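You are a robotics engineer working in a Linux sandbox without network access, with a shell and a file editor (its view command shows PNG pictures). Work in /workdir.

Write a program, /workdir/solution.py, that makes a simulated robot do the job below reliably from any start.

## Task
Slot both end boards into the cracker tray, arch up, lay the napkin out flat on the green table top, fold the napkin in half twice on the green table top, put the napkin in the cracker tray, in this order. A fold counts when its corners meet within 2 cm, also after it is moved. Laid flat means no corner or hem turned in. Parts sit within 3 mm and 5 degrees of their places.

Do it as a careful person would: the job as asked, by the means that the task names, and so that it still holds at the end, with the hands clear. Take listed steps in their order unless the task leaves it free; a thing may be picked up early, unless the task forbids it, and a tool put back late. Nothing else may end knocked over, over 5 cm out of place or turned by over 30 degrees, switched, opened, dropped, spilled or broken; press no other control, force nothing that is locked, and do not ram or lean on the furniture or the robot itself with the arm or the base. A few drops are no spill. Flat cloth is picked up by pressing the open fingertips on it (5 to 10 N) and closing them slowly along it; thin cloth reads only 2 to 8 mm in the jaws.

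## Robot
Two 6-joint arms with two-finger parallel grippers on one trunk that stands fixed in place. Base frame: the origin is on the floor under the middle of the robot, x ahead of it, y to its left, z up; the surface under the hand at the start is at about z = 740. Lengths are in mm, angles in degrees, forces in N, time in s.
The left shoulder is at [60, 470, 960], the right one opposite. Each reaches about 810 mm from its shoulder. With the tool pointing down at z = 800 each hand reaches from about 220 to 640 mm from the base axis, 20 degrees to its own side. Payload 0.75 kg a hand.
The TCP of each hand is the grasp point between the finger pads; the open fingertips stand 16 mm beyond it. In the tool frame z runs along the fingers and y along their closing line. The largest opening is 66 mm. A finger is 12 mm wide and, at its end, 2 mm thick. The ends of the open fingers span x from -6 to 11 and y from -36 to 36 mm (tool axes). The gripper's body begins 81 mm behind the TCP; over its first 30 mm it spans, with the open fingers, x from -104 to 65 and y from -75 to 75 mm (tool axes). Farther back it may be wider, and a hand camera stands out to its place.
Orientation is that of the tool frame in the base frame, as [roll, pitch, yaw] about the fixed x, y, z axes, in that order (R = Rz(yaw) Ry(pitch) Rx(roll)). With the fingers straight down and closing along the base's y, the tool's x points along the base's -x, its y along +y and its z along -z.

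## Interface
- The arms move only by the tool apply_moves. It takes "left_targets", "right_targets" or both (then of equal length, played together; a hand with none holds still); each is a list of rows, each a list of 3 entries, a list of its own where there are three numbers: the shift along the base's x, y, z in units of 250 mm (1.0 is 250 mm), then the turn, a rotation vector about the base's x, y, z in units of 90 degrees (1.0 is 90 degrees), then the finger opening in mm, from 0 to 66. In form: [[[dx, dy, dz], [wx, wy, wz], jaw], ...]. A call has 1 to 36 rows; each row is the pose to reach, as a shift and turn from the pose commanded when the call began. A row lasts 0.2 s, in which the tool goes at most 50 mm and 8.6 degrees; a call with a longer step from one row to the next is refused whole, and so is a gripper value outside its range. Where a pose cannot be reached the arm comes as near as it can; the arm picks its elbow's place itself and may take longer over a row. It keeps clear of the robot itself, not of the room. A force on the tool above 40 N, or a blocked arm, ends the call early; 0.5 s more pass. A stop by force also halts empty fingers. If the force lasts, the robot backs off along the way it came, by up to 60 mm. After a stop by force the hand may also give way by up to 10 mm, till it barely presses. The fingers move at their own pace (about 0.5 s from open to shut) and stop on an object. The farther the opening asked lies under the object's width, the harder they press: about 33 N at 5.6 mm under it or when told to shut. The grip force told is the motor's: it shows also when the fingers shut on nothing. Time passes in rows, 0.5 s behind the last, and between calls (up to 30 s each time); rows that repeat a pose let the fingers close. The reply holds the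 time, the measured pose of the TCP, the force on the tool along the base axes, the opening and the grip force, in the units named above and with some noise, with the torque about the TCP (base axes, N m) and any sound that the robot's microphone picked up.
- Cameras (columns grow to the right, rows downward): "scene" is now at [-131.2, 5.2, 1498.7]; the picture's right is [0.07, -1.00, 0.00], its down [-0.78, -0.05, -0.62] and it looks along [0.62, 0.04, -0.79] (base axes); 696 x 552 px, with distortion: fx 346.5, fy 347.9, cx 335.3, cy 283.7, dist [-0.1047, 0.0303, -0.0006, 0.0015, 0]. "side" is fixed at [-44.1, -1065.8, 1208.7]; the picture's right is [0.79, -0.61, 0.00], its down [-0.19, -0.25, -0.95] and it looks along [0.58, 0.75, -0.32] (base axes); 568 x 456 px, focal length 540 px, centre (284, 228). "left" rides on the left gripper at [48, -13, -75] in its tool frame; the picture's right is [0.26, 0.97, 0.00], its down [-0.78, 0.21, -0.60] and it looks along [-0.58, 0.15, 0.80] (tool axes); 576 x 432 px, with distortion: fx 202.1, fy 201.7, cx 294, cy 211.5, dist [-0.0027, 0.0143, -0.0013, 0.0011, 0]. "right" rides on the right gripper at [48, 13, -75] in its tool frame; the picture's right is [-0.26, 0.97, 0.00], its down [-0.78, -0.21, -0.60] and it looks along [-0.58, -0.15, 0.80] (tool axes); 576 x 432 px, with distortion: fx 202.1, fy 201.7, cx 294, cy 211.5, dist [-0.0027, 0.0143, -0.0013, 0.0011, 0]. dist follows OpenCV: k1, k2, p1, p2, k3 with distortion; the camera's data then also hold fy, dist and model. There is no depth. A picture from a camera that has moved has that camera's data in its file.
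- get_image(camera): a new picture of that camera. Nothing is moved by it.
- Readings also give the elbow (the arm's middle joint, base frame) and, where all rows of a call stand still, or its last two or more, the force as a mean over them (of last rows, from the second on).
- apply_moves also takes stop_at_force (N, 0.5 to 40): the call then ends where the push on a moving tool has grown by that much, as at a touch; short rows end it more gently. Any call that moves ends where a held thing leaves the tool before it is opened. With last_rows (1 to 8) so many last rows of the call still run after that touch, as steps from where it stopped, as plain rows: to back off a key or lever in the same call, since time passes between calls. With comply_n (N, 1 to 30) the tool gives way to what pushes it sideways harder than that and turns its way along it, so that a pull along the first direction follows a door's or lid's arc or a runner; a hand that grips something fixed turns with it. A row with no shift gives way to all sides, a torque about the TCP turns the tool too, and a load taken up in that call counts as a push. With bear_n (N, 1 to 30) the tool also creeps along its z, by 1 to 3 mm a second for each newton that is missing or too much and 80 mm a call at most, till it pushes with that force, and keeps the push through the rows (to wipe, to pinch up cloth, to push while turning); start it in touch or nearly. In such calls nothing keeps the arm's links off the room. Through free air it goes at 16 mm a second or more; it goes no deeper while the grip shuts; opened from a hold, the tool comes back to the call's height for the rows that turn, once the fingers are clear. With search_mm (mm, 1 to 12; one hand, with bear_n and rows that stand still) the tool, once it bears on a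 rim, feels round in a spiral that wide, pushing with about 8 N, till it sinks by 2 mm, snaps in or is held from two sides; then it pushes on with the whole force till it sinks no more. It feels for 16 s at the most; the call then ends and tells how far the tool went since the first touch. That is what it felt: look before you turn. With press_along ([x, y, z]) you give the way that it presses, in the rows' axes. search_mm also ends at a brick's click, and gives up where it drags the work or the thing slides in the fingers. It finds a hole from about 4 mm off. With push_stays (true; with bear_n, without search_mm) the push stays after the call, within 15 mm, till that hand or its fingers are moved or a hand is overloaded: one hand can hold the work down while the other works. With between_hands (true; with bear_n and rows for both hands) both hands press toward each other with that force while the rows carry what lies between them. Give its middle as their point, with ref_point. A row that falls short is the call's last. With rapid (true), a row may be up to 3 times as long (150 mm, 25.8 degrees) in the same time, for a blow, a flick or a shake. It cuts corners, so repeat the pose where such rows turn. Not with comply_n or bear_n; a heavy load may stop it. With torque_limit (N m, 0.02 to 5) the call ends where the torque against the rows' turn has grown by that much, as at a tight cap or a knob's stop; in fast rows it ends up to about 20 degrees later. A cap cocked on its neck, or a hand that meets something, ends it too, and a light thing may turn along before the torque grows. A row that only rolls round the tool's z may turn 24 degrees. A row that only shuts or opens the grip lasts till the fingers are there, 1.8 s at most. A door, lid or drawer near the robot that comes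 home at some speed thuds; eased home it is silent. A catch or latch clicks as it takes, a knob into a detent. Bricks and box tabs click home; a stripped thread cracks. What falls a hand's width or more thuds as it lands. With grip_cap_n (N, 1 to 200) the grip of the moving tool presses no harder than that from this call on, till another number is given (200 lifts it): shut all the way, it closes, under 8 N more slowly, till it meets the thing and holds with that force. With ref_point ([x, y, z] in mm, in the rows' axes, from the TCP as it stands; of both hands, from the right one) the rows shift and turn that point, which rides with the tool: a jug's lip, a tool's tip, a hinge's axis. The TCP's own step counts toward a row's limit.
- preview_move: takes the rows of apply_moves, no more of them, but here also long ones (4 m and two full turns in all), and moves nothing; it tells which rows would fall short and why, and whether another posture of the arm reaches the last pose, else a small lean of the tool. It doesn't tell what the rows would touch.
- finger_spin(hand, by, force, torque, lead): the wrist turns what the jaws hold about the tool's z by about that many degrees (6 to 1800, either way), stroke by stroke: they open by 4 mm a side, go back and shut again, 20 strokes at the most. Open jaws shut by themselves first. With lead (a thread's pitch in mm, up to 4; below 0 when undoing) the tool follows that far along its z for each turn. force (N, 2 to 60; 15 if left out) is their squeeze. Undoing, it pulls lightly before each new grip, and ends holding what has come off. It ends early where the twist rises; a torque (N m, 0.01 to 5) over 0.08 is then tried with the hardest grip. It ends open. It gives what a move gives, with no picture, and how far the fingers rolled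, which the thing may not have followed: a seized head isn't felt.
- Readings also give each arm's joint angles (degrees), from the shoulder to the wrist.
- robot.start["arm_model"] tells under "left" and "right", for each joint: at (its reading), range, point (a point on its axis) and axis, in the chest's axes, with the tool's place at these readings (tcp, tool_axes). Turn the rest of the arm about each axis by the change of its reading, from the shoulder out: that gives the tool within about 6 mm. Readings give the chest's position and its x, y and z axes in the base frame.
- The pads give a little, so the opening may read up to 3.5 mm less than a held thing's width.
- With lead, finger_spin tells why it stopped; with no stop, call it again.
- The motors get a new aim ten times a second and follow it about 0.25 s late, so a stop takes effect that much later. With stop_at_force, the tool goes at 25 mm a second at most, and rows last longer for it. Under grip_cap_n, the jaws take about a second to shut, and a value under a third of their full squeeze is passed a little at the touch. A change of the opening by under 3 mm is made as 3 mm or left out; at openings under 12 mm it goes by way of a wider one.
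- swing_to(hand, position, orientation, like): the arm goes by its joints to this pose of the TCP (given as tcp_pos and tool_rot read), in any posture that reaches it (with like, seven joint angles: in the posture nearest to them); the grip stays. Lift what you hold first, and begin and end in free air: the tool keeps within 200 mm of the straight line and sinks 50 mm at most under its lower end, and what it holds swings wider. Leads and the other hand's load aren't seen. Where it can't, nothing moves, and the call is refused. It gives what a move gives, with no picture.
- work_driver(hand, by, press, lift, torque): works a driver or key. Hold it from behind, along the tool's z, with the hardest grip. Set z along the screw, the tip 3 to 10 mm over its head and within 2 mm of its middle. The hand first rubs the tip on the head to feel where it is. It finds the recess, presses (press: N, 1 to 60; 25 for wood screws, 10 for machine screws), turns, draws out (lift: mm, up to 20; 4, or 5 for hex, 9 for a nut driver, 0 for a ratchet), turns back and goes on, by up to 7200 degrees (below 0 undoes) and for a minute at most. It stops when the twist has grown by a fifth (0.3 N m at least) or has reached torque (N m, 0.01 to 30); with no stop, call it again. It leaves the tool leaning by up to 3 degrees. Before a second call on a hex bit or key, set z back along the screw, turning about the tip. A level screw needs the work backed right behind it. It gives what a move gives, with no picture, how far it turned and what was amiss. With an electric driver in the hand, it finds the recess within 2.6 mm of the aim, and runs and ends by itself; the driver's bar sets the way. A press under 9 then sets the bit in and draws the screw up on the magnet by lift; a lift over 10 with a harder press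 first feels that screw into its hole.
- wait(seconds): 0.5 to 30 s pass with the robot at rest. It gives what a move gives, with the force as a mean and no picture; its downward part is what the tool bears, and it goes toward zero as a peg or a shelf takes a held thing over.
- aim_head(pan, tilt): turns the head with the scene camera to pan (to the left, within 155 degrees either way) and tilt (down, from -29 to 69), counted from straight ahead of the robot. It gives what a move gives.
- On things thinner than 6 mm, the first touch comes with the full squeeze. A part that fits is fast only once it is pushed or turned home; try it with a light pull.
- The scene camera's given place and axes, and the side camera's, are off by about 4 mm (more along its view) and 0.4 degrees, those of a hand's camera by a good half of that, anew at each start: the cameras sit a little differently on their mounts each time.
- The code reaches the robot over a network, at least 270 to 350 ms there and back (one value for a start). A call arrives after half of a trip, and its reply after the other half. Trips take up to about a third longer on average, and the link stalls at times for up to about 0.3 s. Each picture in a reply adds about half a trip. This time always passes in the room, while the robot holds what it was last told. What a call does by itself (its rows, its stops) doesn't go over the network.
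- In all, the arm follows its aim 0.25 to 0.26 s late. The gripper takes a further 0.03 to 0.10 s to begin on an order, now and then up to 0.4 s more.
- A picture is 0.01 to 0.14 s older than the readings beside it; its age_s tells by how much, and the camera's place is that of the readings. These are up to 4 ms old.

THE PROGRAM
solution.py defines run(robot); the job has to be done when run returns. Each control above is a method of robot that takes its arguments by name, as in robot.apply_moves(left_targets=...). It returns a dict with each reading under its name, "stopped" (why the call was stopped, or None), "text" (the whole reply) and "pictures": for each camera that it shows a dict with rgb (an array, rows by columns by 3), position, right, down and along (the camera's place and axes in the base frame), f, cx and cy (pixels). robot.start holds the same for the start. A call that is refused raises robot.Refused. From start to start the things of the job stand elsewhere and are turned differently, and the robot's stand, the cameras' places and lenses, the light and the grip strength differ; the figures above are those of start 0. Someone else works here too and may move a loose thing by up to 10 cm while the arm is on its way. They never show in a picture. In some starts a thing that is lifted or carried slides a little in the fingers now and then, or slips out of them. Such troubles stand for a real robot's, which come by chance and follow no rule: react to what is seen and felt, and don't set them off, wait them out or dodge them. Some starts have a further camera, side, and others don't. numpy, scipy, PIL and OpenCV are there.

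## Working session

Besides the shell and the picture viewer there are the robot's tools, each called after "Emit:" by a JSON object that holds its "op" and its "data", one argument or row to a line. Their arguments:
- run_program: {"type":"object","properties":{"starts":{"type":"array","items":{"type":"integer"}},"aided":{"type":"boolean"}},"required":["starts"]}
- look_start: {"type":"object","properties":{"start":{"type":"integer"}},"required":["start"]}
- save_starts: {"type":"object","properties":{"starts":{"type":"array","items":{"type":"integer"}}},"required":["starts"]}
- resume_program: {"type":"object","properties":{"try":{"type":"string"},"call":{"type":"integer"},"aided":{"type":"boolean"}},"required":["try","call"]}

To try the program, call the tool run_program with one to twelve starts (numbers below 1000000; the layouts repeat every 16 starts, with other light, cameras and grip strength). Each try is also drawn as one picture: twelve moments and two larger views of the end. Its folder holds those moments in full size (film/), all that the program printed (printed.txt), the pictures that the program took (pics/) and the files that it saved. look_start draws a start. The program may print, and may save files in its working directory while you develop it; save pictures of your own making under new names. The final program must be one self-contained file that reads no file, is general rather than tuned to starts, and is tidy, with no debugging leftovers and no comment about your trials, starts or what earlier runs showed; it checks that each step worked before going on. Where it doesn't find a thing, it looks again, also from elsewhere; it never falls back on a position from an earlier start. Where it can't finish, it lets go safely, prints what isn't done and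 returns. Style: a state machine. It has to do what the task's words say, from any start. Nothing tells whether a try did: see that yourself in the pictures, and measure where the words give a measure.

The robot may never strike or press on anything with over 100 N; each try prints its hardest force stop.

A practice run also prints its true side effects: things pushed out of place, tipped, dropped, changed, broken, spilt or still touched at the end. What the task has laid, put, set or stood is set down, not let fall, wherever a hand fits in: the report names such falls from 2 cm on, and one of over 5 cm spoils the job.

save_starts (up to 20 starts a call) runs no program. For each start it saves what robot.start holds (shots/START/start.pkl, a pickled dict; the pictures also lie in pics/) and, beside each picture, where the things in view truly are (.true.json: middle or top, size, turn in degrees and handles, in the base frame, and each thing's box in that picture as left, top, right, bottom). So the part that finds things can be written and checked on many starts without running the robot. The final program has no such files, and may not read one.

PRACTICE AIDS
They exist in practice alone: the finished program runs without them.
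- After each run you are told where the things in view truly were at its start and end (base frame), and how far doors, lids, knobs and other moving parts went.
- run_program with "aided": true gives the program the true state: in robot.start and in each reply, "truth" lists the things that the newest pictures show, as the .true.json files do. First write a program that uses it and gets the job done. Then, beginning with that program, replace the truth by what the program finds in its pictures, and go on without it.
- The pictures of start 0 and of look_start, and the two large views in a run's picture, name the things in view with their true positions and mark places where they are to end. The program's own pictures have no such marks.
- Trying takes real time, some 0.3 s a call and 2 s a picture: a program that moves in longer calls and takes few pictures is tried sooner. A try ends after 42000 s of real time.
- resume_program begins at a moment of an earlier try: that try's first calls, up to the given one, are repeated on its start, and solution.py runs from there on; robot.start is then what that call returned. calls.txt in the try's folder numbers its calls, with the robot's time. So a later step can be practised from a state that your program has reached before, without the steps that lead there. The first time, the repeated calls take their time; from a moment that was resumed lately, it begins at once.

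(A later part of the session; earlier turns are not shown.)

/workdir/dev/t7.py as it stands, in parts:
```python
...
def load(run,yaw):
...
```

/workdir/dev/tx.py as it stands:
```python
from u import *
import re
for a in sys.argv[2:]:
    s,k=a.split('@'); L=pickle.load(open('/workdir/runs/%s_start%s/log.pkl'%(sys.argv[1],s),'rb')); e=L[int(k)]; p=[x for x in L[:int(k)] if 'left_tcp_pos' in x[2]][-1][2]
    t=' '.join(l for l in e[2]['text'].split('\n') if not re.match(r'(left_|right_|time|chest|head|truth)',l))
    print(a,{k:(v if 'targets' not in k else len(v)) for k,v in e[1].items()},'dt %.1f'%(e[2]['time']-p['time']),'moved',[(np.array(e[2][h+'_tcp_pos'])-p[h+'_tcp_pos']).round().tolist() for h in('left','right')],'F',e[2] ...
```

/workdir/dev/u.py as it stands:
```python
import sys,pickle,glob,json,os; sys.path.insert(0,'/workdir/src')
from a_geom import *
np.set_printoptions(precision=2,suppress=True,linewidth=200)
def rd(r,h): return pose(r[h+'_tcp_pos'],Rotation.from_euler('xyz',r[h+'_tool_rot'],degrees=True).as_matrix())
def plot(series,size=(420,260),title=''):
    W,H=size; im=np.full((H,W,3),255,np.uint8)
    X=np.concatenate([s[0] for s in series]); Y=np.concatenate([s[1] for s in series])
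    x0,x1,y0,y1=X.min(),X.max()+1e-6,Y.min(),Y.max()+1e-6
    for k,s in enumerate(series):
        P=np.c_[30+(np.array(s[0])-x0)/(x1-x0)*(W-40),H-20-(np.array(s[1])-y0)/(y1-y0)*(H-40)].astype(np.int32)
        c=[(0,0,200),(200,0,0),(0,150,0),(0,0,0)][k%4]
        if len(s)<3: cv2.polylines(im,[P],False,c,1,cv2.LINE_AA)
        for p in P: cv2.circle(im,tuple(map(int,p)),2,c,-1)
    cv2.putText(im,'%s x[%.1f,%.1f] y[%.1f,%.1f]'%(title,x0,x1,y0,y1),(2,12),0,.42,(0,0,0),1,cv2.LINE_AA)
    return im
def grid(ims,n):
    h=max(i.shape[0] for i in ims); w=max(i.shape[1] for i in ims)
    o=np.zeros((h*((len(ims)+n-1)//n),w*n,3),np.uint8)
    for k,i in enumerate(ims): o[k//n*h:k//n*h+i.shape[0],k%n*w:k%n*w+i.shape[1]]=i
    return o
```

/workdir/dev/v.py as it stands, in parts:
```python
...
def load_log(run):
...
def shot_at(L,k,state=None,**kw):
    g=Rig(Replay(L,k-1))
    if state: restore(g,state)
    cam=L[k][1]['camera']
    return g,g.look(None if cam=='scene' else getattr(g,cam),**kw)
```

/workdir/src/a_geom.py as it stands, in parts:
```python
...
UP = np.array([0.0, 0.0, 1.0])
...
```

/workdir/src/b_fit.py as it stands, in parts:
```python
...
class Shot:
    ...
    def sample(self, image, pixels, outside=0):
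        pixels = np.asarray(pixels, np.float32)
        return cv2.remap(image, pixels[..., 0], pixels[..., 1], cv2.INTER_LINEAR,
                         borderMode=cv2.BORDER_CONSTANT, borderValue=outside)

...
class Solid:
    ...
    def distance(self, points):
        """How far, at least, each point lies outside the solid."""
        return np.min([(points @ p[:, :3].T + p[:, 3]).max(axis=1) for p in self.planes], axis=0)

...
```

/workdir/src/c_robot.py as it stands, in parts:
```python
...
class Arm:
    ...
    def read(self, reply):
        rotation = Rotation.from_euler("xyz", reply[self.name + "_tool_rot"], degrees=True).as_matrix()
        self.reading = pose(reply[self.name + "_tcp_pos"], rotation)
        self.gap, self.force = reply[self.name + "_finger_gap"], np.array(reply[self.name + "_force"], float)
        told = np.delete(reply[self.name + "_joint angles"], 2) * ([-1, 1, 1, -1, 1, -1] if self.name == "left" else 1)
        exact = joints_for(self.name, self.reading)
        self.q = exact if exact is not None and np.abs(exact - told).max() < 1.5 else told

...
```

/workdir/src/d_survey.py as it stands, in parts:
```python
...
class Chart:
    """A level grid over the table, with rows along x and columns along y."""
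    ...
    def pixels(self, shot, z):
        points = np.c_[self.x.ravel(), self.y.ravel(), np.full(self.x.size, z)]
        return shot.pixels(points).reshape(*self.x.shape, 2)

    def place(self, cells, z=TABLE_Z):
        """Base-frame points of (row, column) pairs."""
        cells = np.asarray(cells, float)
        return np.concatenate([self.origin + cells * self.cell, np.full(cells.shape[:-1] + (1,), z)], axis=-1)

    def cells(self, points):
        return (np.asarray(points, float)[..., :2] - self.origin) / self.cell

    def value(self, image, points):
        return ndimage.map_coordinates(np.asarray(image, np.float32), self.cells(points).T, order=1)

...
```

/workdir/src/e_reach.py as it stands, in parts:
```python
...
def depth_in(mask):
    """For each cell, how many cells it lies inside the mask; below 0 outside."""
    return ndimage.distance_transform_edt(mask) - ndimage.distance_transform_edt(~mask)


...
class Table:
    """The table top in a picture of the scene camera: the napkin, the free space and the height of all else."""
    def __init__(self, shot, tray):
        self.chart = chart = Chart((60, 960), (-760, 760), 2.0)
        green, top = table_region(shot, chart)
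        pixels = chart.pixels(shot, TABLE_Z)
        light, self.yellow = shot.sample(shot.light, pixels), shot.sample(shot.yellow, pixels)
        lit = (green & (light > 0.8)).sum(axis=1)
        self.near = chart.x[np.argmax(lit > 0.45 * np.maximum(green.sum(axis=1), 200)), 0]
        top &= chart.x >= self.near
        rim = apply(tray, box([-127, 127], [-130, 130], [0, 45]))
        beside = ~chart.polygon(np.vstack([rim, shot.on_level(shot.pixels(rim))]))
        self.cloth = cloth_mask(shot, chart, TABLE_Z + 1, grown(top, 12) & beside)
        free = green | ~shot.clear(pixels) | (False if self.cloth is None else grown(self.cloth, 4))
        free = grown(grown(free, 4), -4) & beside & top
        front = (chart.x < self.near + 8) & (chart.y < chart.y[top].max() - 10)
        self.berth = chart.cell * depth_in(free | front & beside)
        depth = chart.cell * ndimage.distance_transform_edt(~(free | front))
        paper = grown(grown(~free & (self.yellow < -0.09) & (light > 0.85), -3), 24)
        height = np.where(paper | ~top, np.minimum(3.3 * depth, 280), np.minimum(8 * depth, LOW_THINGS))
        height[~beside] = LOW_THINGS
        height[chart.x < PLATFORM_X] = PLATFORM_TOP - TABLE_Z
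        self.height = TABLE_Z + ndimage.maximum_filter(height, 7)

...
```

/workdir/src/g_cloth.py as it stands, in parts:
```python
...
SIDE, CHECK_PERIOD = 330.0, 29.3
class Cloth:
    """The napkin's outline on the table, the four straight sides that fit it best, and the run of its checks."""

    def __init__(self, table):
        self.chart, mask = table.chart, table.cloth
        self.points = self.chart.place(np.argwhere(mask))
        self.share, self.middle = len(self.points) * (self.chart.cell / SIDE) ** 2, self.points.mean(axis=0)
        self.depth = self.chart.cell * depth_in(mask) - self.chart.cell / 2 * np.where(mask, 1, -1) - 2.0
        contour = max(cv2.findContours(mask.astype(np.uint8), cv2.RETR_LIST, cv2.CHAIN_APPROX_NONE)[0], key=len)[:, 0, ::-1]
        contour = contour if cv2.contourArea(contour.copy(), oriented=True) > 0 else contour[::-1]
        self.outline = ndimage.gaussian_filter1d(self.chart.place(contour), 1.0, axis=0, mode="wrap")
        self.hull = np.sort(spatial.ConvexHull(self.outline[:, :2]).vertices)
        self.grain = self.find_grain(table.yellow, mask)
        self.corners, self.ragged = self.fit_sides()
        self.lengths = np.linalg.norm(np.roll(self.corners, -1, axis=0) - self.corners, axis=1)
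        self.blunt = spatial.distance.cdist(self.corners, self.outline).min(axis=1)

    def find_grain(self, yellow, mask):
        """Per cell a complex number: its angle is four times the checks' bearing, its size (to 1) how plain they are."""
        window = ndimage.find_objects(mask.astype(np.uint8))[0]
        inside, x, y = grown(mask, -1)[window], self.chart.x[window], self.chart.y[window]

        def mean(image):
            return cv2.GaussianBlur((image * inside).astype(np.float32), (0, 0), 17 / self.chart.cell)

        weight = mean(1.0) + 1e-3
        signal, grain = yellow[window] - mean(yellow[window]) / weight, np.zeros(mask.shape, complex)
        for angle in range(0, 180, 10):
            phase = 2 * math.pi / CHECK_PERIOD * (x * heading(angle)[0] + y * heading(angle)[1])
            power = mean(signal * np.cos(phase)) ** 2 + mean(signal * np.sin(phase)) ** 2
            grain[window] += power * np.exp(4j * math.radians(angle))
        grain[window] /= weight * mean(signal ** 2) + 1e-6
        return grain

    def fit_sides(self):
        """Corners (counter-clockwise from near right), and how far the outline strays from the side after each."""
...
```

View /workdir/v/a.png

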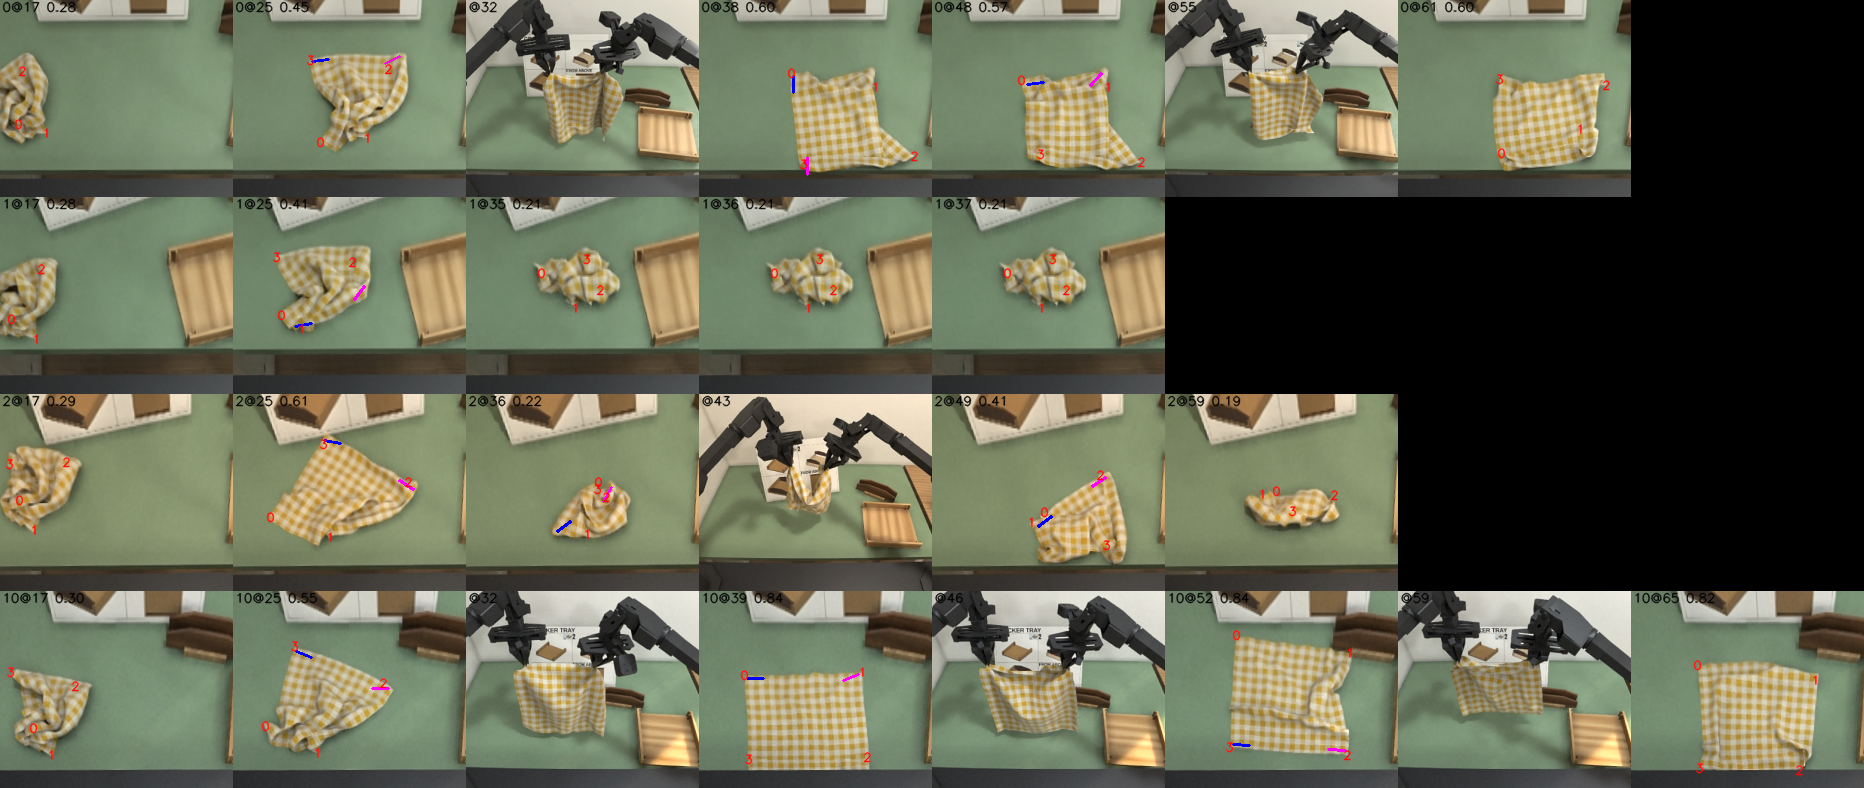

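```bash
cd /workdir/dev; grep -h "stretched" ../runs/023_start{0,2,3,4,6,7,8,15}/dev.txt | cut -c1-170; python3 tx.py 023 2@42 10@31 1@30 | cut -c1-700; grep -v 'travel err' ../runs/023_start1/dev.txt | sed -n 12,24p | cut -c1-250
```

```text
[31 t81 r332] stretched l tip [ 408.  123. 1086.] F [ 7. -8.  5.] gap 1.9 fl 1.8 r tip [ 410.  -38. 1090.] F [5. 5. 2.] gap 1.5 fl 2.2 span 161
[54 t156 r827] stretched l tip [ 404.  117. 1097.] F [ 6. -7.  4.] gap 2.1 fl 1.8 r tip [ 412.  -27. 1088.] F [-0. -0. -4.] gap 2.1 fl 3.0 span 144
[42 t124 r567] stretched l tip [ 416.  107. 1101.] F [ 4. -5.  3.] gap 2.2 fl 0.9 r tip [ 413.  -12. 1088.] F [-0.  0. -3.] gap 1.8 fl 3.7 span 120
[32 t84 r359] stretched l tip [ 393.  177. 1099.] F [ 6. -5.  3.] gap 2.1 fl -0.4 r tip [ 394.   -3. 1088.] F [6. 7. 3.] gap 2.4 fl 2.8 span 180
[56 t167 r923] stretched l tip [ 394.  157. 1096.] F [ 3. -3.  3.] gap 3.0 fl 0.2 r tip [ 391.   16. 1096.] F [3. 5. 2.] gap 2.7 fl 1.7 span 141
[31 t82 r406] stretched l tip [ 396.  129. 1104.] F [ 4. -5.  4.] gap 1.9 fl 2.4 r tip [ 373.  -25. 1099.] F [ 2.  0. -3.] gap 1.9 fl 1.2 span 155
[31 t80 r407] stretched l tip [ 415.  130. 1101.] F [ 4. -5.  4.] gap 2.8 fl 2.7 r tip [ 405.  -24. 1090.] F [4. 4. 3.] gap 2.4 fl 2.6 span 155
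[54 t153 r916] stretched l tip [ 416.  139. 1099.] F [ 4. -4.  5.] gap 2.1 fl 1.2 r tip [ 406.  -34. 1088.] F [ 1.  1. -1.] gap 1.8 fl 3.4 span 174
[31 t80 r334] stretched l tip [ 392.  152. 1102.] F [ 7. -8.  5.] gap 2.2 fl 0.2 r tip [ 400.  -17. 1089.] F [ 1.  0. -3.] gap 1.8 fl 1.5 span 170
2@42 {'left_targets': 2, 'bear_n': 2, 'press_along': [0.008922458941603146, 0.9999601940709617, 0.0]} dt 1.3 moved [[2.0, 1.0, -0.0], [-0.0, -0.0, 0.0]] F [4.3, -5.3, 3.2] [-0.5, 0.5, -3.2] | left joints allow a turn about the tool's z of: [30.0, -310.0]
10@31 {'left_targets': 2, 'bear_n': 2, 'press_along': [-0.026301161820681058, 0.9996540646077934, 0.0]} dt 1.3 moved [[-1.0, 1.0, 5.0], [-0.0, 0.0, 1.0]] F [5.9, -5.0, 3.5] [2.4, 2.7, -1.4] | left joints allow a turn about the tool's z of: [210.0, -140.0]
1@30 {'left_targets': 18, 'right_targets': 18} dt 4.8 moved [[24.0, -54.0, 360.0], [-57.0, -93.0, 342.0]] F [-5.4, 4.1, -4.6] [1.1, 1.1, -1.7] | left joints allow a turn about the tool's z of: [190.0, -160.0] right joints allow a turn about the tool's z of: [140.0, -200.0]
[25 t60 r181] VIEW (384,300,13) (340,240,19) (543,101,1) (557,318,1) top 54 open 0.41 d [ 75 174 217 231 247 255]
[25 t60 r181]    cloth [[387, 54], [594, 49], [580, 316], [343, 296]] len [207. 268. 237. 245.] blunt [50.  9. 17. 17.] rag [45. 12. 46. 40.] area 0.46
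[25 t60 r181] ===== hang
[25 t60 r181] edges [(np.float64(5.7), [583, 52], [563, 309]), (np.float64(6.1), [344, 220], [440, 64]), (np.float64(6.6), [348, 268], [440, 64])]
[25 t60 r182] take l [364. 240.] yaw -170 lean 0 r [457.  82.] yaw -126 lean 35
[29 t78 r307] pinch l tip [384. 217. 743.] F [-3.  4. 14.] gap 2.5 fl 2.1 r tip [463. 106. 743.] F [-0. -4. 12.] gap 2.2 fl -0.7 (394,251,18) (359,216,11) (530,120,1) (556,318,1) top 55 open 0.34 d [ 50 176 190 196 200 222]
[30 t83 r357] SETBACK in follow the hands fell short with the napkin
[30 t83 r357] SETBACK in hang the hands fell short with the napkin
[30 t83 r357] ===== set_down
[33 t91 r436] released (511,226,1) (413,129,1) (492,38,1) (548,98,4) top 79 open 0.21 d [ 82 121 133 138 139 189]
[33 t91 r436] ===== spread
[35 t98 r458] survey [ 452.8 -188.9] 13.8 [('crack', [449.0, -191.0, 761.0], -166.0, 0), ('end b', [701.0, -272.0, 775.0], -118.0, 0), ('end b', [740.0, -292.0, 775.0], -118.0, 0)]
[35 t98 r459] VIEW (511,226,1) (413,129,1) (459,58,6) (548,98,4) top 63 open 0.21 d [ 85  98 133 138 139 176]
```

```bash
cd /workdir/dev; cat v.py u.py | head -80; python3 - <<'E'
from u import *
L=pickle.load(open('/workdir/runs/023_start10/log.pkl','rb'))
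print([t for t in L[39][2]['truth'] if t['name']=='napkin'])
for k in (29,36,43,50): 
    e=L[k]; p=[x for x in L[:k] if 'time' in x[2]][-1][2]; print(k,len(e[1].get('left_targets',[])),e[2]['time']-p['time'])
E
ls ../runs/013_start9/pics | tail -12; ls ../runs/014_start9/pics
```

```text
from u import *
import re
for f in sorted(glob.glob('/workdir/src/[b-y]_*.py')): exec(compile(open(f).read(),f,'exec'))
def draw(shot,bodies,others=(),k=2,crop=None):
    im=cv2.resize(shot.rgb[:,:,::-1].astype(np.uint8),None,fx=k,fy=k,interpolation=cv2.INTER_CUBIC)
    for c in cv2.findContours(shot.hidden,cv2.RETR_LIST,cv2.CHAIN_APPROX_NONE)[0]: cv2.polylines(im,[c*k],True,(255,128,0),1)
    A=[]
    for b in bodies:
        e=Edges(shot,b,list(bodies)+list(others))
        if not len(e.at): continue
        e.seek_edge(1.5); A.append(e.at)
        for p,w,m in zip(e.at,e.weight/e.density,e.misses()):
            cv2.circle(im,tuple(np.round(((p+.5)*k-.5)*16).astype(int)),14,(255,255,0) if w>.3 and abs(m)<.8 else (0,0,255),-1,cv2.LINE_AA,4)
    if crop and A:
        A=np.vstack(A); a=np.maximum((A.min(0)-crop)*k,0).astype(int); b=((A.max(0)+crop)*k).astype(int); im=im[a[1]:b[1],a[0]:b[0]]
    return im
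class Fake:
    class Refused(Exception): pass
    def __init__(s,start): s.start=start
    def get_image(s,camera): return {'pictures':s.start['pictures']}
def start_rig(s): return Rig(Fake(pickle.load(open(f'/workdir/shots/{s}/start.pkl','rb'))))
def start_truth(s): return json.load(open(f'/workdir/shots/{s}/pics/000_scene.true.json'))['things']
def load_log(run):
    d=glob.glob(f'/workdir/runs/{run}*')[0] if not os.path.isdir(run) else run
    L=pickle.load(open(d+'/log.pkl','rb')); files=sorted(glob.glob(d+'/pics/*.png'))
    by={}
    for f in files: by.setdefault(os.path.basename(f)[:-4].split('_')[1],[]).append(f)
    for cam,fs in by.items():
        ents=[e[2]['pictures'][cam] for e in L if cam in (e[2].get('pictures') or {})]
        for p,f in zip(ents[::-1],fs[::-1]): p['rgb']=cv2.imread(f)[:,:,::-1].copy(); p['file']=f
    return L
class Replay:
    class Refused(Exception): pass
    def __init__(s,L,at=0):
        s.L=L; s.k=at
        s.start=[e[2] for e in L[:at+1] if 'left_tcp_pos' in e[2]][-1]; s.truth=L[at][2].get('truth')
    def thing(s, name): return [t for t in s.truth or [] if t["name"] == name and "centre" in t]
    def __getattr__(s,name):
        def f(**k):
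            s.k+=1; n,_,r,_=s.L[s.k]
            assert n==name,(s.k,n,name)
            if 'refused' in r: raise s.Refused(r['refused'])
            if r.get('truth'): s.truth=r['truth']
            return r
        return f
def restore(rig, path):
    d = pickle.load(open(path, "rb")); rig.head_error = d["head"]; rig.head_doubt=(1.0,0.12)
    for a in (rig.left, rig.right): a.offsets, a.mount, a.side, a.jaw = d["arms"][a.name]
    return d["extra"]
def shot_at(L,k,state=None,**kw):
    g=Rig(Replay(L,k-1))
    if state: restore(g,state)
    cam=L[k][1]['camera']
    return g,g.look(None if cam=='scene' else getattr(g,cam),**kw)
import sys,pickle,glob,json,os; sys.path.insert(0,'/workdir/src')
from a_geom import *
np.set_printoptions(precision=2,suppress=True,linewidth=200)
def rd(r,h): return pose(r[h+'_tcp_pos'],Rotation.from_euler('xyz',r[h+'_tool_rot'],degrees=True).as_matrix())
def plot(series,size=(420,260),title=''):
    W,H=size; im=np.full((H,W,3),255,np.uint8)
    X=np.concatenate([s[0] for s in series]); Y=np.concatenate([s[1] for s in series])
    x0,x1,y0,y1=X.min(),X.max()+1e-6,Y.min(),Y.max()+1e-6
    for k,s in enumerate(series):
        P=np.c_[30+(np.array(s[0])-x0)/(x1-x0)*(W-40),H-20-(np.array(s[1])-y0)/(y1-y0)*(H-40)].astype(np.int32)
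        c=[(0,0,200),(200,0,0),(0,150,0),(0,0,0)][k%4]
        if len(s)<3: cv2.polylines(im,[P],False,c,1,cv2.LINE_AA)
        for p in P: cv2.circle(im,tuple(map(int,p)),2,c,-1)
    cv2.putText(im,'%s x[%.1f,%.1f] y[%.1f,%.1f]'%(title,x0,x1,y0,y1),(2,12),0,.42,(0,0,0),1,cv2.LINE_AA)
    return im
def grid(ims,n):
    h=max(i.shape[0] for i in ims); w=max(i.shape[1] for i in ims)
    o=np.zeros((h*((len(ims)+n-1)//n),w*n,3),np.uint8)
    for k,i in enumerate(ims): o[k//n*h:k//n*h+i.shape[0],k%n*w:k%n*w+i.shape[1]]=i
    return o
[{'name': 'napkin', 'centre': [331.0, 135.0, 741.0], 'corners': [[498.0, -23.0, 741.0], [489.0, 311.0, 742.0], [201.0, 301.0, 749.0], [208.0, -42.0, 743.0]], 'top_z': 750.0, 'own_corners': [[489.0, 311.0, 742.0], [498.0, -23.0, 741.0], [254.0, -38.0, 743.0], [250.0, 300.0, 742.0]], 'lies_open': 0.84}]
29 8 2.1000000000000085
36 4 1.6999999999999886
43 8 7.200000000000003
50 4 1.5999999999999943
107_scene.json
107_scene.png
115_left.json
115_left.png
117_left.json
117_left.png
119_scene.json
119_scene.png
125_left.json
125_left.png
128_scene.json
128_scene.png
109_scene.json
109_scene.png
121_left.json
121_left.png
123_scene.json
123_scene.png
125_scene.json
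125_scene.png
129_scene.json
129_scene.png
```

```bash
cd /workdir; sed -n 1,110p src/b_fit.py; sed -n 1,75p src/d_survey.py
```

```text
# ---------------------------------------------------------------- pictures and fitting of solid models

class Play:
    """An unknown small shift and turn, and how large (mm, degrees) it may be."""

    def __init__(self, shift=0.0, twist=0.0):
        self.spread = np.maximum(np.r_[np.broadcast_to(shift, 3), np.broadcast_to(twist, 3)], 1e-3)
        self.change, self.error = np.zeros(6), self.spread

    @property
    def matrix(self):
        return pose(self.change[:3], turn(self.change[3:]))


class Frame:
    """A pose to be estimated: a guess in its parent's axes, and the play that it has."""

    def __init__(self, guess, play=None, parent=None):
        self.guess, self.play, self.parent = guess, play, parent

    @property
    def local(self):
        return self.guess if self.play is None else self.guess @ self.play.matrix

    @property
    def world(self):
        return self.local if self.parent is None else self.parent.world @ self.local

    def chain(self):
        """This frame and its ancestors, as far as they have play."""
        return [self] * (self.play is not None) + ([] if self.parent is None else self.parent.chain())


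class Shot:
    """One picture, its lens and the frame of its camera."""

    def __init__(self, picture, frame):
        self.frame = frame
        self.rgb = np.asarray(picture["rgb"], np.float32)
        self.focal = np.array([picture["f"], picture.get("fy", picture["f"])], float)
        self.centre = np.array([picture["cx"], picture["cy"]], float)
        self.dist = np.asarray(picture.get("dist", np.zeros(5)), float)
        self.hand = None
        self.hidden = np.zeros(self.rgb.shape[:2], np.uint8)
        self.smooth = cv2.GaussianBlur(self.rgb, (0, 0), 0.7)
        log = np.log(self.smooth + 4)
        red, yellow, light = log[..., 0] - log[..., 1], log[..., 1] - log[..., 2], self.smooth[..., 1]
        lit = light > 45
        green = lit & (red < np.percentile(red[lit], 2) + 0.07) if lit.any() else ~lit
        self.table_rgb = np.median(self.smooth[green], axis=0)
        self.red = red - np.median(red[green])
        self.yellow = yellow - np.median(yellow[green])
        self.light = light / np.median(light[green])

    def lens(self, local):
        """Pixels of points given in the camera's axes."""
        x, y = (local[..., :2] / np.maximum(local[..., 2:], 1.0)).T
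        k1, k2, p1, p2, _ = self.dist
        r = np.minimum(x * x + y * y, 3.5)
        k = 1 + k1 * r + k2 * r * r
        bent = [x * k + 2 * p1 * x * y + p2 * (r + 2 * x * x), y * k + 2 * p2 * x * y + p1 * (r + 2 * y * y)]
        return np.array(bent).T * self.focal + self.centre

    def pixels(self, points):
        return self.lens(apply(inverse(self.frame.world), points))

    def rays(self, pixels):
        K = np.array([[self.focal[0], 0, self.centre[0]], [0, self.focal[1], self.centre[1]], [0, 0, 1]])
        flat = cv2.undistortPoints(np.asarray(pixels, float).reshape(-1, 1, 2), K, self.dist)[:, 0]
        return np.c_[flat, np.ones(len(flat))] @ self.frame.world[:3, :3].T

    def on_level(self, pixels, z=TABLE_Z):
        eye, rays = self.frame.world[:3, 3], self.rays(pixels)
        return eye + rays * ((z - eye[2]) / np.minimum(rays[:, 2], -1e-3))[:, None]

    def sample(self, image, pixels, outside=0):
        pixels = np.asarray(pixels, np.float32)
        return cv2.remap(image, pixels[..., 0], pixels[..., 1], cv2.INTER_LINEAR,
                         borderMode=cv2.BORDER_CONSTANT, borderValue=outside)

    def clear(self, pixels):
        """Which of these pixels lie in the picture and are not covered by the robot."""
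        return self.sample(self.hidden, pixels, 255) == 0

    def hide(self, points, margin):
        """Marks the outline of a convex part of the robot as covered."""
        local = apply(inverse(self.frame.world), points)
        local[:, 2] = np.maximum(local[:, 2], 12.0)
        hull = cv2.convexHull(np.clip(self.lens(local), -3000, 3000).astype(np.int32))
        cv2.fillConvexPoly(self.hidden, hull, 255)
        cv2.polylines(self.hidden, [hull], True, 255, 2 * margin)

    def trim_hidden(self):
        """Frees the marked pixels that plainly do not show the robot's dark grey."""
        red = cv2.GaussianBlur(self.red, (0, 0), 1.0)
        grey = (self.hidden > 0) & ((np.abs(red - 0.16) < 0.115) | (self.light < 0.13))
        self.hidden &= 255 * grown(grown(grey, -2), 5).astype(np.uint8)


def grown(mask, cells):
    """The mask grown, or shrunk, by this many cells."""
    disc = cv2.getStructuringElement(cv2.MORPH_ELLIPSE, (2 * round(abs(cells)) + 1,) * 2)
    return (cv2.dilate if cells > 0 else cv2.erode)(mask.astype(np.uint8), disc) > 0


def box(xs, ys, zs):
    return np.array([[x, y, z] for x in xs for y in ys for z in zs], float)



# ---------------------------------------------------------------- the things, and finding them

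WALL_TOP, TRAY_FLOOR, SLOT_Y, TRAY_INSIDE = 42.0, 8.0, 116.0, 104.0
BOARD_HALF, BOARD_HEIGHT, RACK_FLOOR, RACK_PITCH = 114.0, 58.0, 6.0, 22.0


def tray_parts():
    parts = [box([-125, 125], [-128, 128], [0, TRAY_FLOOR])]
    for sx in (1, -1):
        parts.append(box([115 * sx, 125 * sx], [-128, 128], [0, WALL_TOP]))
        for sy in (1, -1):
            for back, face, lip in ((128, 121.9, 123.9), (104, 110.1, 108.1)):
                xs = [107 * sx, 116 * sx]
                parts.append(np.vstack([box(xs, [back * sy, face * sy], [1, WALL_TOP - 6]),
                                        box(xs, [back * sy, lip * sy], [WALL_TOP])]))
    return parts


TRAY = Solid(tray_parts())
BOARD = Solid([np.vstack([box([-BOARD_HALF, BOARD_HALF], [-5, 5], [0, 36]),
                          box([-50, 50], [-5, 5], [BOARD_HEIGHT])])], 4.0)
RACK = Solid([box([-60, 60], [-38, 38], [0, RACK_FLOOR])]
             + [box([-60, 60], ys, [0, 18]) for ys in ([-38, -28.3], [-15.7, 15.7], [28.3, 38])])


class Chart:
    """A level grid over the table, with rows along x and columns along y."""

    def __init__(self, x=(150, 1000), y=(-700, 750), cell=3.0):
        self.origin, self.cell = np.array([x[0], y[0]], float), cell
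        self.x, self.y = np.meshgrid(np.arange(*x, cell), np.arange(*y, cell), indexing="ij")

    def pixels(self, shot, z):
        points = np.c_[self.x.ravel(), self.y.ravel(), np.full(self.x.size, z)]
        return shot.pixels(points).reshape(*self.x.shape, 2)

    def place(self, cells, z=TABLE_Z):
        """Base-frame points of (row, column) pairs."""
        cells = np.asarray(cells, float)
        return np.concatenate([self.origin + cells * self.cell, np.full(cells.shape[:-1] + (1,), z)], axis=-1)

    def cells(self, points):
        return (np.asarray(points, float)[..., :2] - self.origin) / self.cell

    def value(self, image, points):
        return ndimage.map_coordinates(np.asarray(image, np.float32), self.cells(points).T, order=1)

    def polygon(self, points):
        """The cells within the convex hull of these points."""
        mask = np.zeros(self.x.shape, np.uint8)
        cv2.fillConvexPoly(mask, cv2.convexHull(np.round(self.cells(points)[:, ::-1] * 16).astype(np.int32)), 1, shift=4)
        return mask > 0


def patches(mask):
    """The connected parts of a mask, the largest first."""
    labels, count = ndimage.label(mask)
    sizes = np.bincount(labels.ravel(), minlength=count + 1)[1:]
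    return [labels == k + 1 for k in np.argsort(-sizes)[:8]]


def green_likeness(shot):
    sunlight = 0.3 * np.clip(shot.yellow, 0, 0.2) + 0.1 * np.clip(shot.light - 1.15, 0, 0.3)
    return (np.clip((0.11 + sunlight - shot.red) / 0.04, 0, 1) * np.clip((shot.light - 0.3) / 0.1, 0, 1)
            * np.clip((shot.yellow + 0.2) / 0.06, 0, 1))


def table_region(shot, chart):
    """The bare green on the chart, and the whole table top that it spans."""
    pixels = chart.pixels(shot, TABLE_Z)
    green = ndimage.binary_opening((shot.sample(green_likeness(shot), pixels) > 0.5) & shot.clear(pixels), iterations=2)
    parts = patches(green)
    if not parts:
```

```bash
cd /workdir/dev; cat > t36.py <<'E'
from v import *
ims=[]
for run,state in (('013_start9','/workdir/runs/006_start9/state_16.pkl'),('014_start9','/workdir/runs/006_start9/state_16.pkl')):
    L=load_log('/workdir/runs/'+run)
    for k,e in enumerate(L):
        if e[0]=='get_image' and e[1]['camera']=='scene':
            g,sh=shot_at(L,k,state); tray=pickle.load(open(state,'rb'))['extra']
            t=Table(sh,tray)
            if t.cloth is None: continue
            c=Cloth(t); n=[t for t in e[2].get('truth') or [] if t['name']=='napkin'][0]
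            C=np.array(n['own_corners'])
            print(run,k,n['lies_open'],'share %.2f'%c.share,c.lengths.round(),c.blunt.round(),c.ragged.round(),np.sort(spatial.distance.pdist(C)).round(),n['top_z']-740)
        if e[0]=='get_image' and e[1]['camera']=='left': ims.append(e[2]['pictures']['left']['rgb'][:,:,::-1])
cv2.imwrite('/workdir/v/a.png',grid(ims[-4:],2))
E
python3 t36.py
```

```text
013_start9 6 0.97 share 1.04 [348. 345. 339. 339.] [ 9. 54. 22. 13.] [37. 35. 12.  6.] [325. 327. 330. 331. 451. 476.] 16.0
013_start9 17 0.9 share 0.59 [335. 327. 315. 321.] [  1. 195.  15.   5.] [137. 153.  45. 144.] [306. 313. 318. 333. 444. 455.] 16.0
013_start9 25 0.92 share 1.02 [333. 331. 321. 341.] [11. 14.  4.  5.] [ 9. 12.  4.  4.] [317. 320. 329. 330. 450. 467.] 17.0
014_start9 12 0.12 share 0.77 [206. 489. 207. 409.] [41. 27. 47. 24.] [39. 37. 48. 27.] [ 29.  60. 304. 316. 326. 342.] 192.0
014_start9 14 0.45 share 0.27 [152. 272. 152. 276.] [ 1. 70. 57.  1.] [68. 61. 60.  7.] [ 16.  45. 306. 320. 332. 346.] 35.0
014_start9 18 0.47 share 0.52 [166. 344. 155. 352.] [ 4. 10. 10. 19.] [ 3.  7. 11.  5.] [ 16.  44. 306. 320. 330. 344.] 24.0
```

View /workdir/v/a.png

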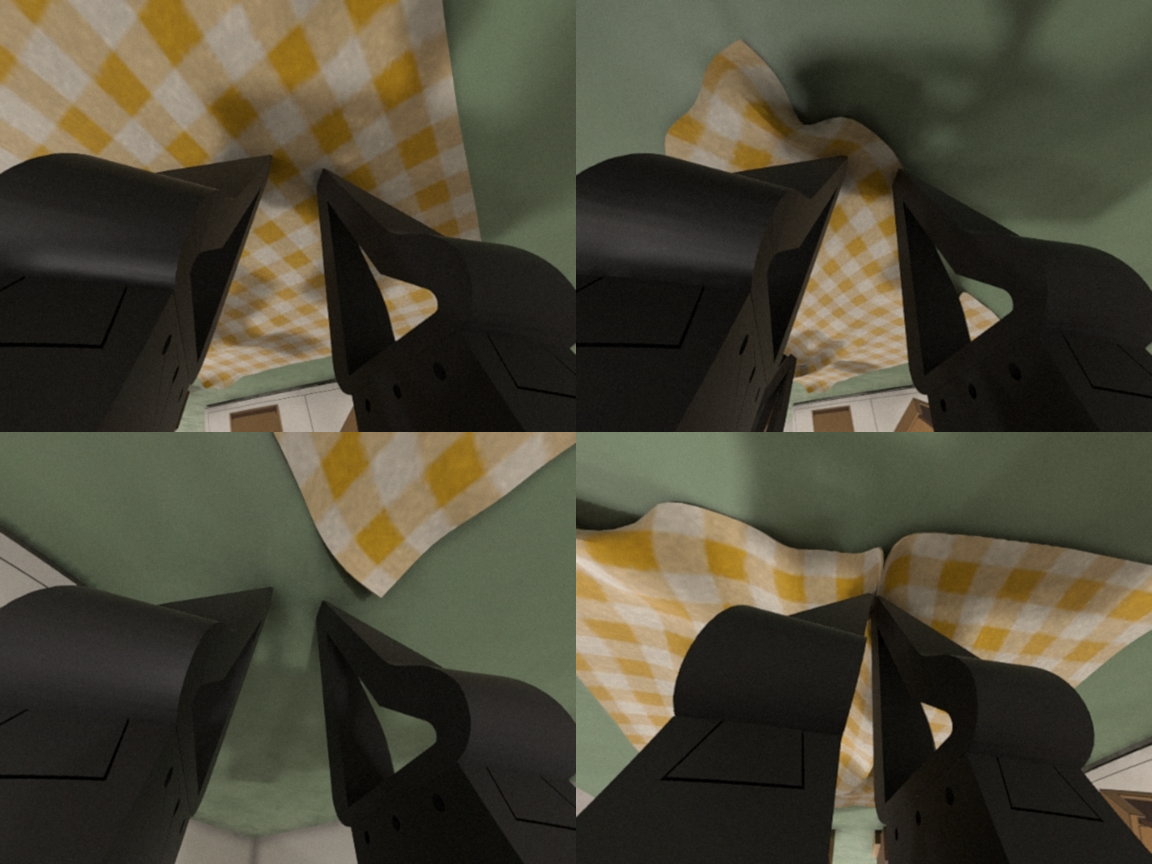

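```bash
cd /workdir
python3 - <<'E'
import re
p='/workdir/src/g_cloth.py'; s=open(p).read()
a=s.index("    def __init__(self, table):"); b=s.index("    def find_grain")
s=s[:a]+'''    def __init__(self, table):
        self.chart = table.chart
        self.outline = self.find_outline(table)
        mask = np.zeros(table.cloth.shape, np.uint8)
        mask = cv2.fillPoly(mask, [np.round(self.chart.cells(self.outline)[:, ::-1] * 16).astype(np.int32)], 1, shift=4) > 0
        self.points = self.chart.place(np.argwhere(mask))
        self.share = cv2.contourArea(self.outline[:, :2].astype(np.float32)) / SIDE ** 2
        self.middle = self.points.mean(axis=0)
        self.depth = self.chart.cell * (depth_in(mask) - np.where(mask, 1, 0))
        self.hull = np.sort(spatial.ConvexHull(self.outline[:, :2]).vertices)
        self.grain = self.find_grain(table.yellow, mask)
        self.corners, self.ragged = self.fit_sides()
        self.lengths = np.linalg.norm(np.roll(self.corners, -1, axis=0) - self.corners, axis=1)
        self.blunt = spatial.distance.cdist(self.corners, self.outline).min(axis=1)
        self.peaks = self.outline[(self.outline @ (self.corners - np.roll(self.corners, 2, axis=0)).T).argmax(axis=0)]
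        self.skew = np.linalg.norm(self.corners[0] - self.corners[2]) - np.linalg.norm(self.corners[1] - self.corners[3])

    def find_outline(self, table):
        """Points round the cloth, counter-clockwise, where the picture's red falls off most steeply."""
        contour = max(cv2.findContours(table.cloth.astype(np.uint8), cv2.RETR_LIST, cv2.CHAIN_APPROX_NONE)[0], key=len)
        contour = contour[:, 0, ::-1].copy()
        rough = self.chart.place(contour if cv2.contourArea(contour, oriented=True) > 0 else contour[::-1])
        rough = ndimage.gaussian_filter1d(rough, 1.0, axis=0, mode="wrap")
        outward = np.cross(ndimage.gaussian_filter1d(rough, 2.0, axis=0, order=1, mode="wrap"), UP)
        outward /= np.linalg.norm(outward, axis=1, keepdims=True) + 1e-9
        steps = np.arange(-8.0, 4.1)
        red = self.chart.value(table.red, (rough[:, None] + steps[:, None] * outward[:, None]).reshape(-1, 3))
        fall = np.maximum(-np.diff(red.reshape(len(rough), -1), axis=1), 0) ** 2 + 1e-5
        fall = ndimage.gaussian_filter1d(fall, 1.0, axis=0, mode="wrap")
        return rough + outward * (fall @ (steps[1:] - 0.5) / fall.sum(axis=1))[:, None]

'''+s[b:]
open(p,'w').write(s)
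p='/workdir/src/e_reach.py'; s=open(p).read()
s=s.replace("        lit = (green & (light > 0.8))","        self.red = shot.sample(shot.rgb[..., 0], pixels) / shot.table_rgb[0]\n        lit = (green & (light > 0.8))")
open(p,'w').write(s)
E
cd dev; cat > t36.py <<'E'
from v import *
ims=[]
for run,state,ks in (('013_start9','/workdir/runs/006_start9/state_16.pkl',[25]),('014_start9','/workdir/runs/006_start9/state_16.pkl',[18]),('023_start10','/workdir/runs/023_start10/state_16.pkl',[25,39,52,65]),('023_start0','/workdir/runs/023_start0/state_16.pkl',[38,61])):
    L=load_log('/workdir/runs/'+run)
    for k in ks:
            e=L[k]
            g,sh=shot_at(L,k,state); tray=pickle.load(open(state,'rb'))['extra']
            t=Table(sh,tray)
            c=Cloth(t); n=[t for t in e[2].get('truth') or [] if t['name']=='napkin'][0]
            C=np.array(n['own_corners'])
            print(run,k,n['lies_open'],'share %.2f'%c.share,c.lengths.round(),c.blunt.round(),c.ragged.round(),np.sort(spatial.distance.pdist(C)).round(),n['top_z']-740,'peak-true',[(c.peaks[np.linalg.norm(c.peaks-p,axis=1).argmin()]-p)[:2].round().tolist() for p in C])
            ch=Chart((c.middle[0]-220,c.middle[0]+220),(c.middle[1]-220,c.middle[1]+220),1.0); im=sh.sample(sh.rgb,ch.pixels(sh,741))[:,:,::-1].astype(np.uint8).copy()
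            P=lambda p:np.round(ch.cells(p)[...,::-1]*16).astype(np.int32)
            cv2.polylines(im,[P(c.outline)],True,(0,0,255),1,cv2.LINE_AA,4); cv2.polylines(im,[P(c.corners)],True,(255,0,0),1,cv2.LINE_AA,4)
            ims.append(im[::-1,::-1])
cv2.imwrite('/workdir/v/a.png',grid(ims,4))
E
python3 t36.py
```

```text
013_start9 25 0.92 share 0.99 [331. 329. 317. 339.] [10. 15.  4.  5.] [ 8. 13.  5.  4.] [317. 320. 329. 330. 450. 467.] 17.0 peak-true [[1.0, -2.0], [1.0, -3.0], [4.0, 1.0], [4.0, 3.0]]
014_start9 18 0.47 share 0.49 [163. 342. 151. 349.] [ 3. 12.  8. 18.] [ 4.  7. 13.  5.] [ 16.  44. 306. 320. 330. 344.] 24.0 peak-true [[-4.0, -2.0], [31.0, 23.0], [-4.0, -4.0], [-2.0, -16.0]]
023_start10 25 0.55 share 0.58 [267. 311. 294. 225.] [68. 15. 11. 17.] [56.  8. 27. 68.] [165. 241. 274. 274. 310. 357.] 39.0 peak-true [[-45.0, -11.0], [1.0, 0.0], [-16.0, -25.0], [-3.0, -2.0]]
023_start10 39 0.84 share 0.91 [298. 331. 287. 347.] [6. 1. 1. 1.] [ 5. 18. 20.  3.] [239. 244. 334. 338. 407. 421.] 10.0 peak-true [[-2.0, -2.0], [-2.0, 2.0], [-40.0, -16.0], [-47.0, 15.0]]
023_start10 52 0.84 share 0.93 [299. 345. 315. 337.] [3. 7. 5. 4.] [44. 23.  7.  3.] [285. 319. 327. 336. 431. 463.] 36.0 peak-true [[-4.0, -1.0], [15.0, -25.0], [2.0, 0.0], [3.0, -3.0]]
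023_start10 65 0.82 share 0.93 [325. 340. 326. 307.] [ 8. 30.  9.  3.] [20. 26. 20. 18.] [261. 284. 293. 337. 412. 418.] 26.0 peak-true [[-3.0, -2.0], [19.0, -8.0], [-5.0, -33.0], [-20.0, 11.0]]
023_start0 38 0.6 share 0.65 [290. 257. 297. 307.] [27. 12.  6.  0.] [44. 73. 22. 24.] [228. 240. 260. 299. 314. 421.] 32.0 peak-true [[1.0, 2.0], [55.0, 6.0], [4.0, 2.0], [-33.0, 31.0]]
023_start0 61 0.6 share 0.66 [248. 304. 282. 285.] [17.  2. 22.  3.] [20. 19. 20. 18.] [158. 210. 229. 273. 304. 357.] 25.0 peak-true [[-64.0, 23.0], [-57.0, -41.0], [33.0, 11.0], [14.0, 1.0]]
```

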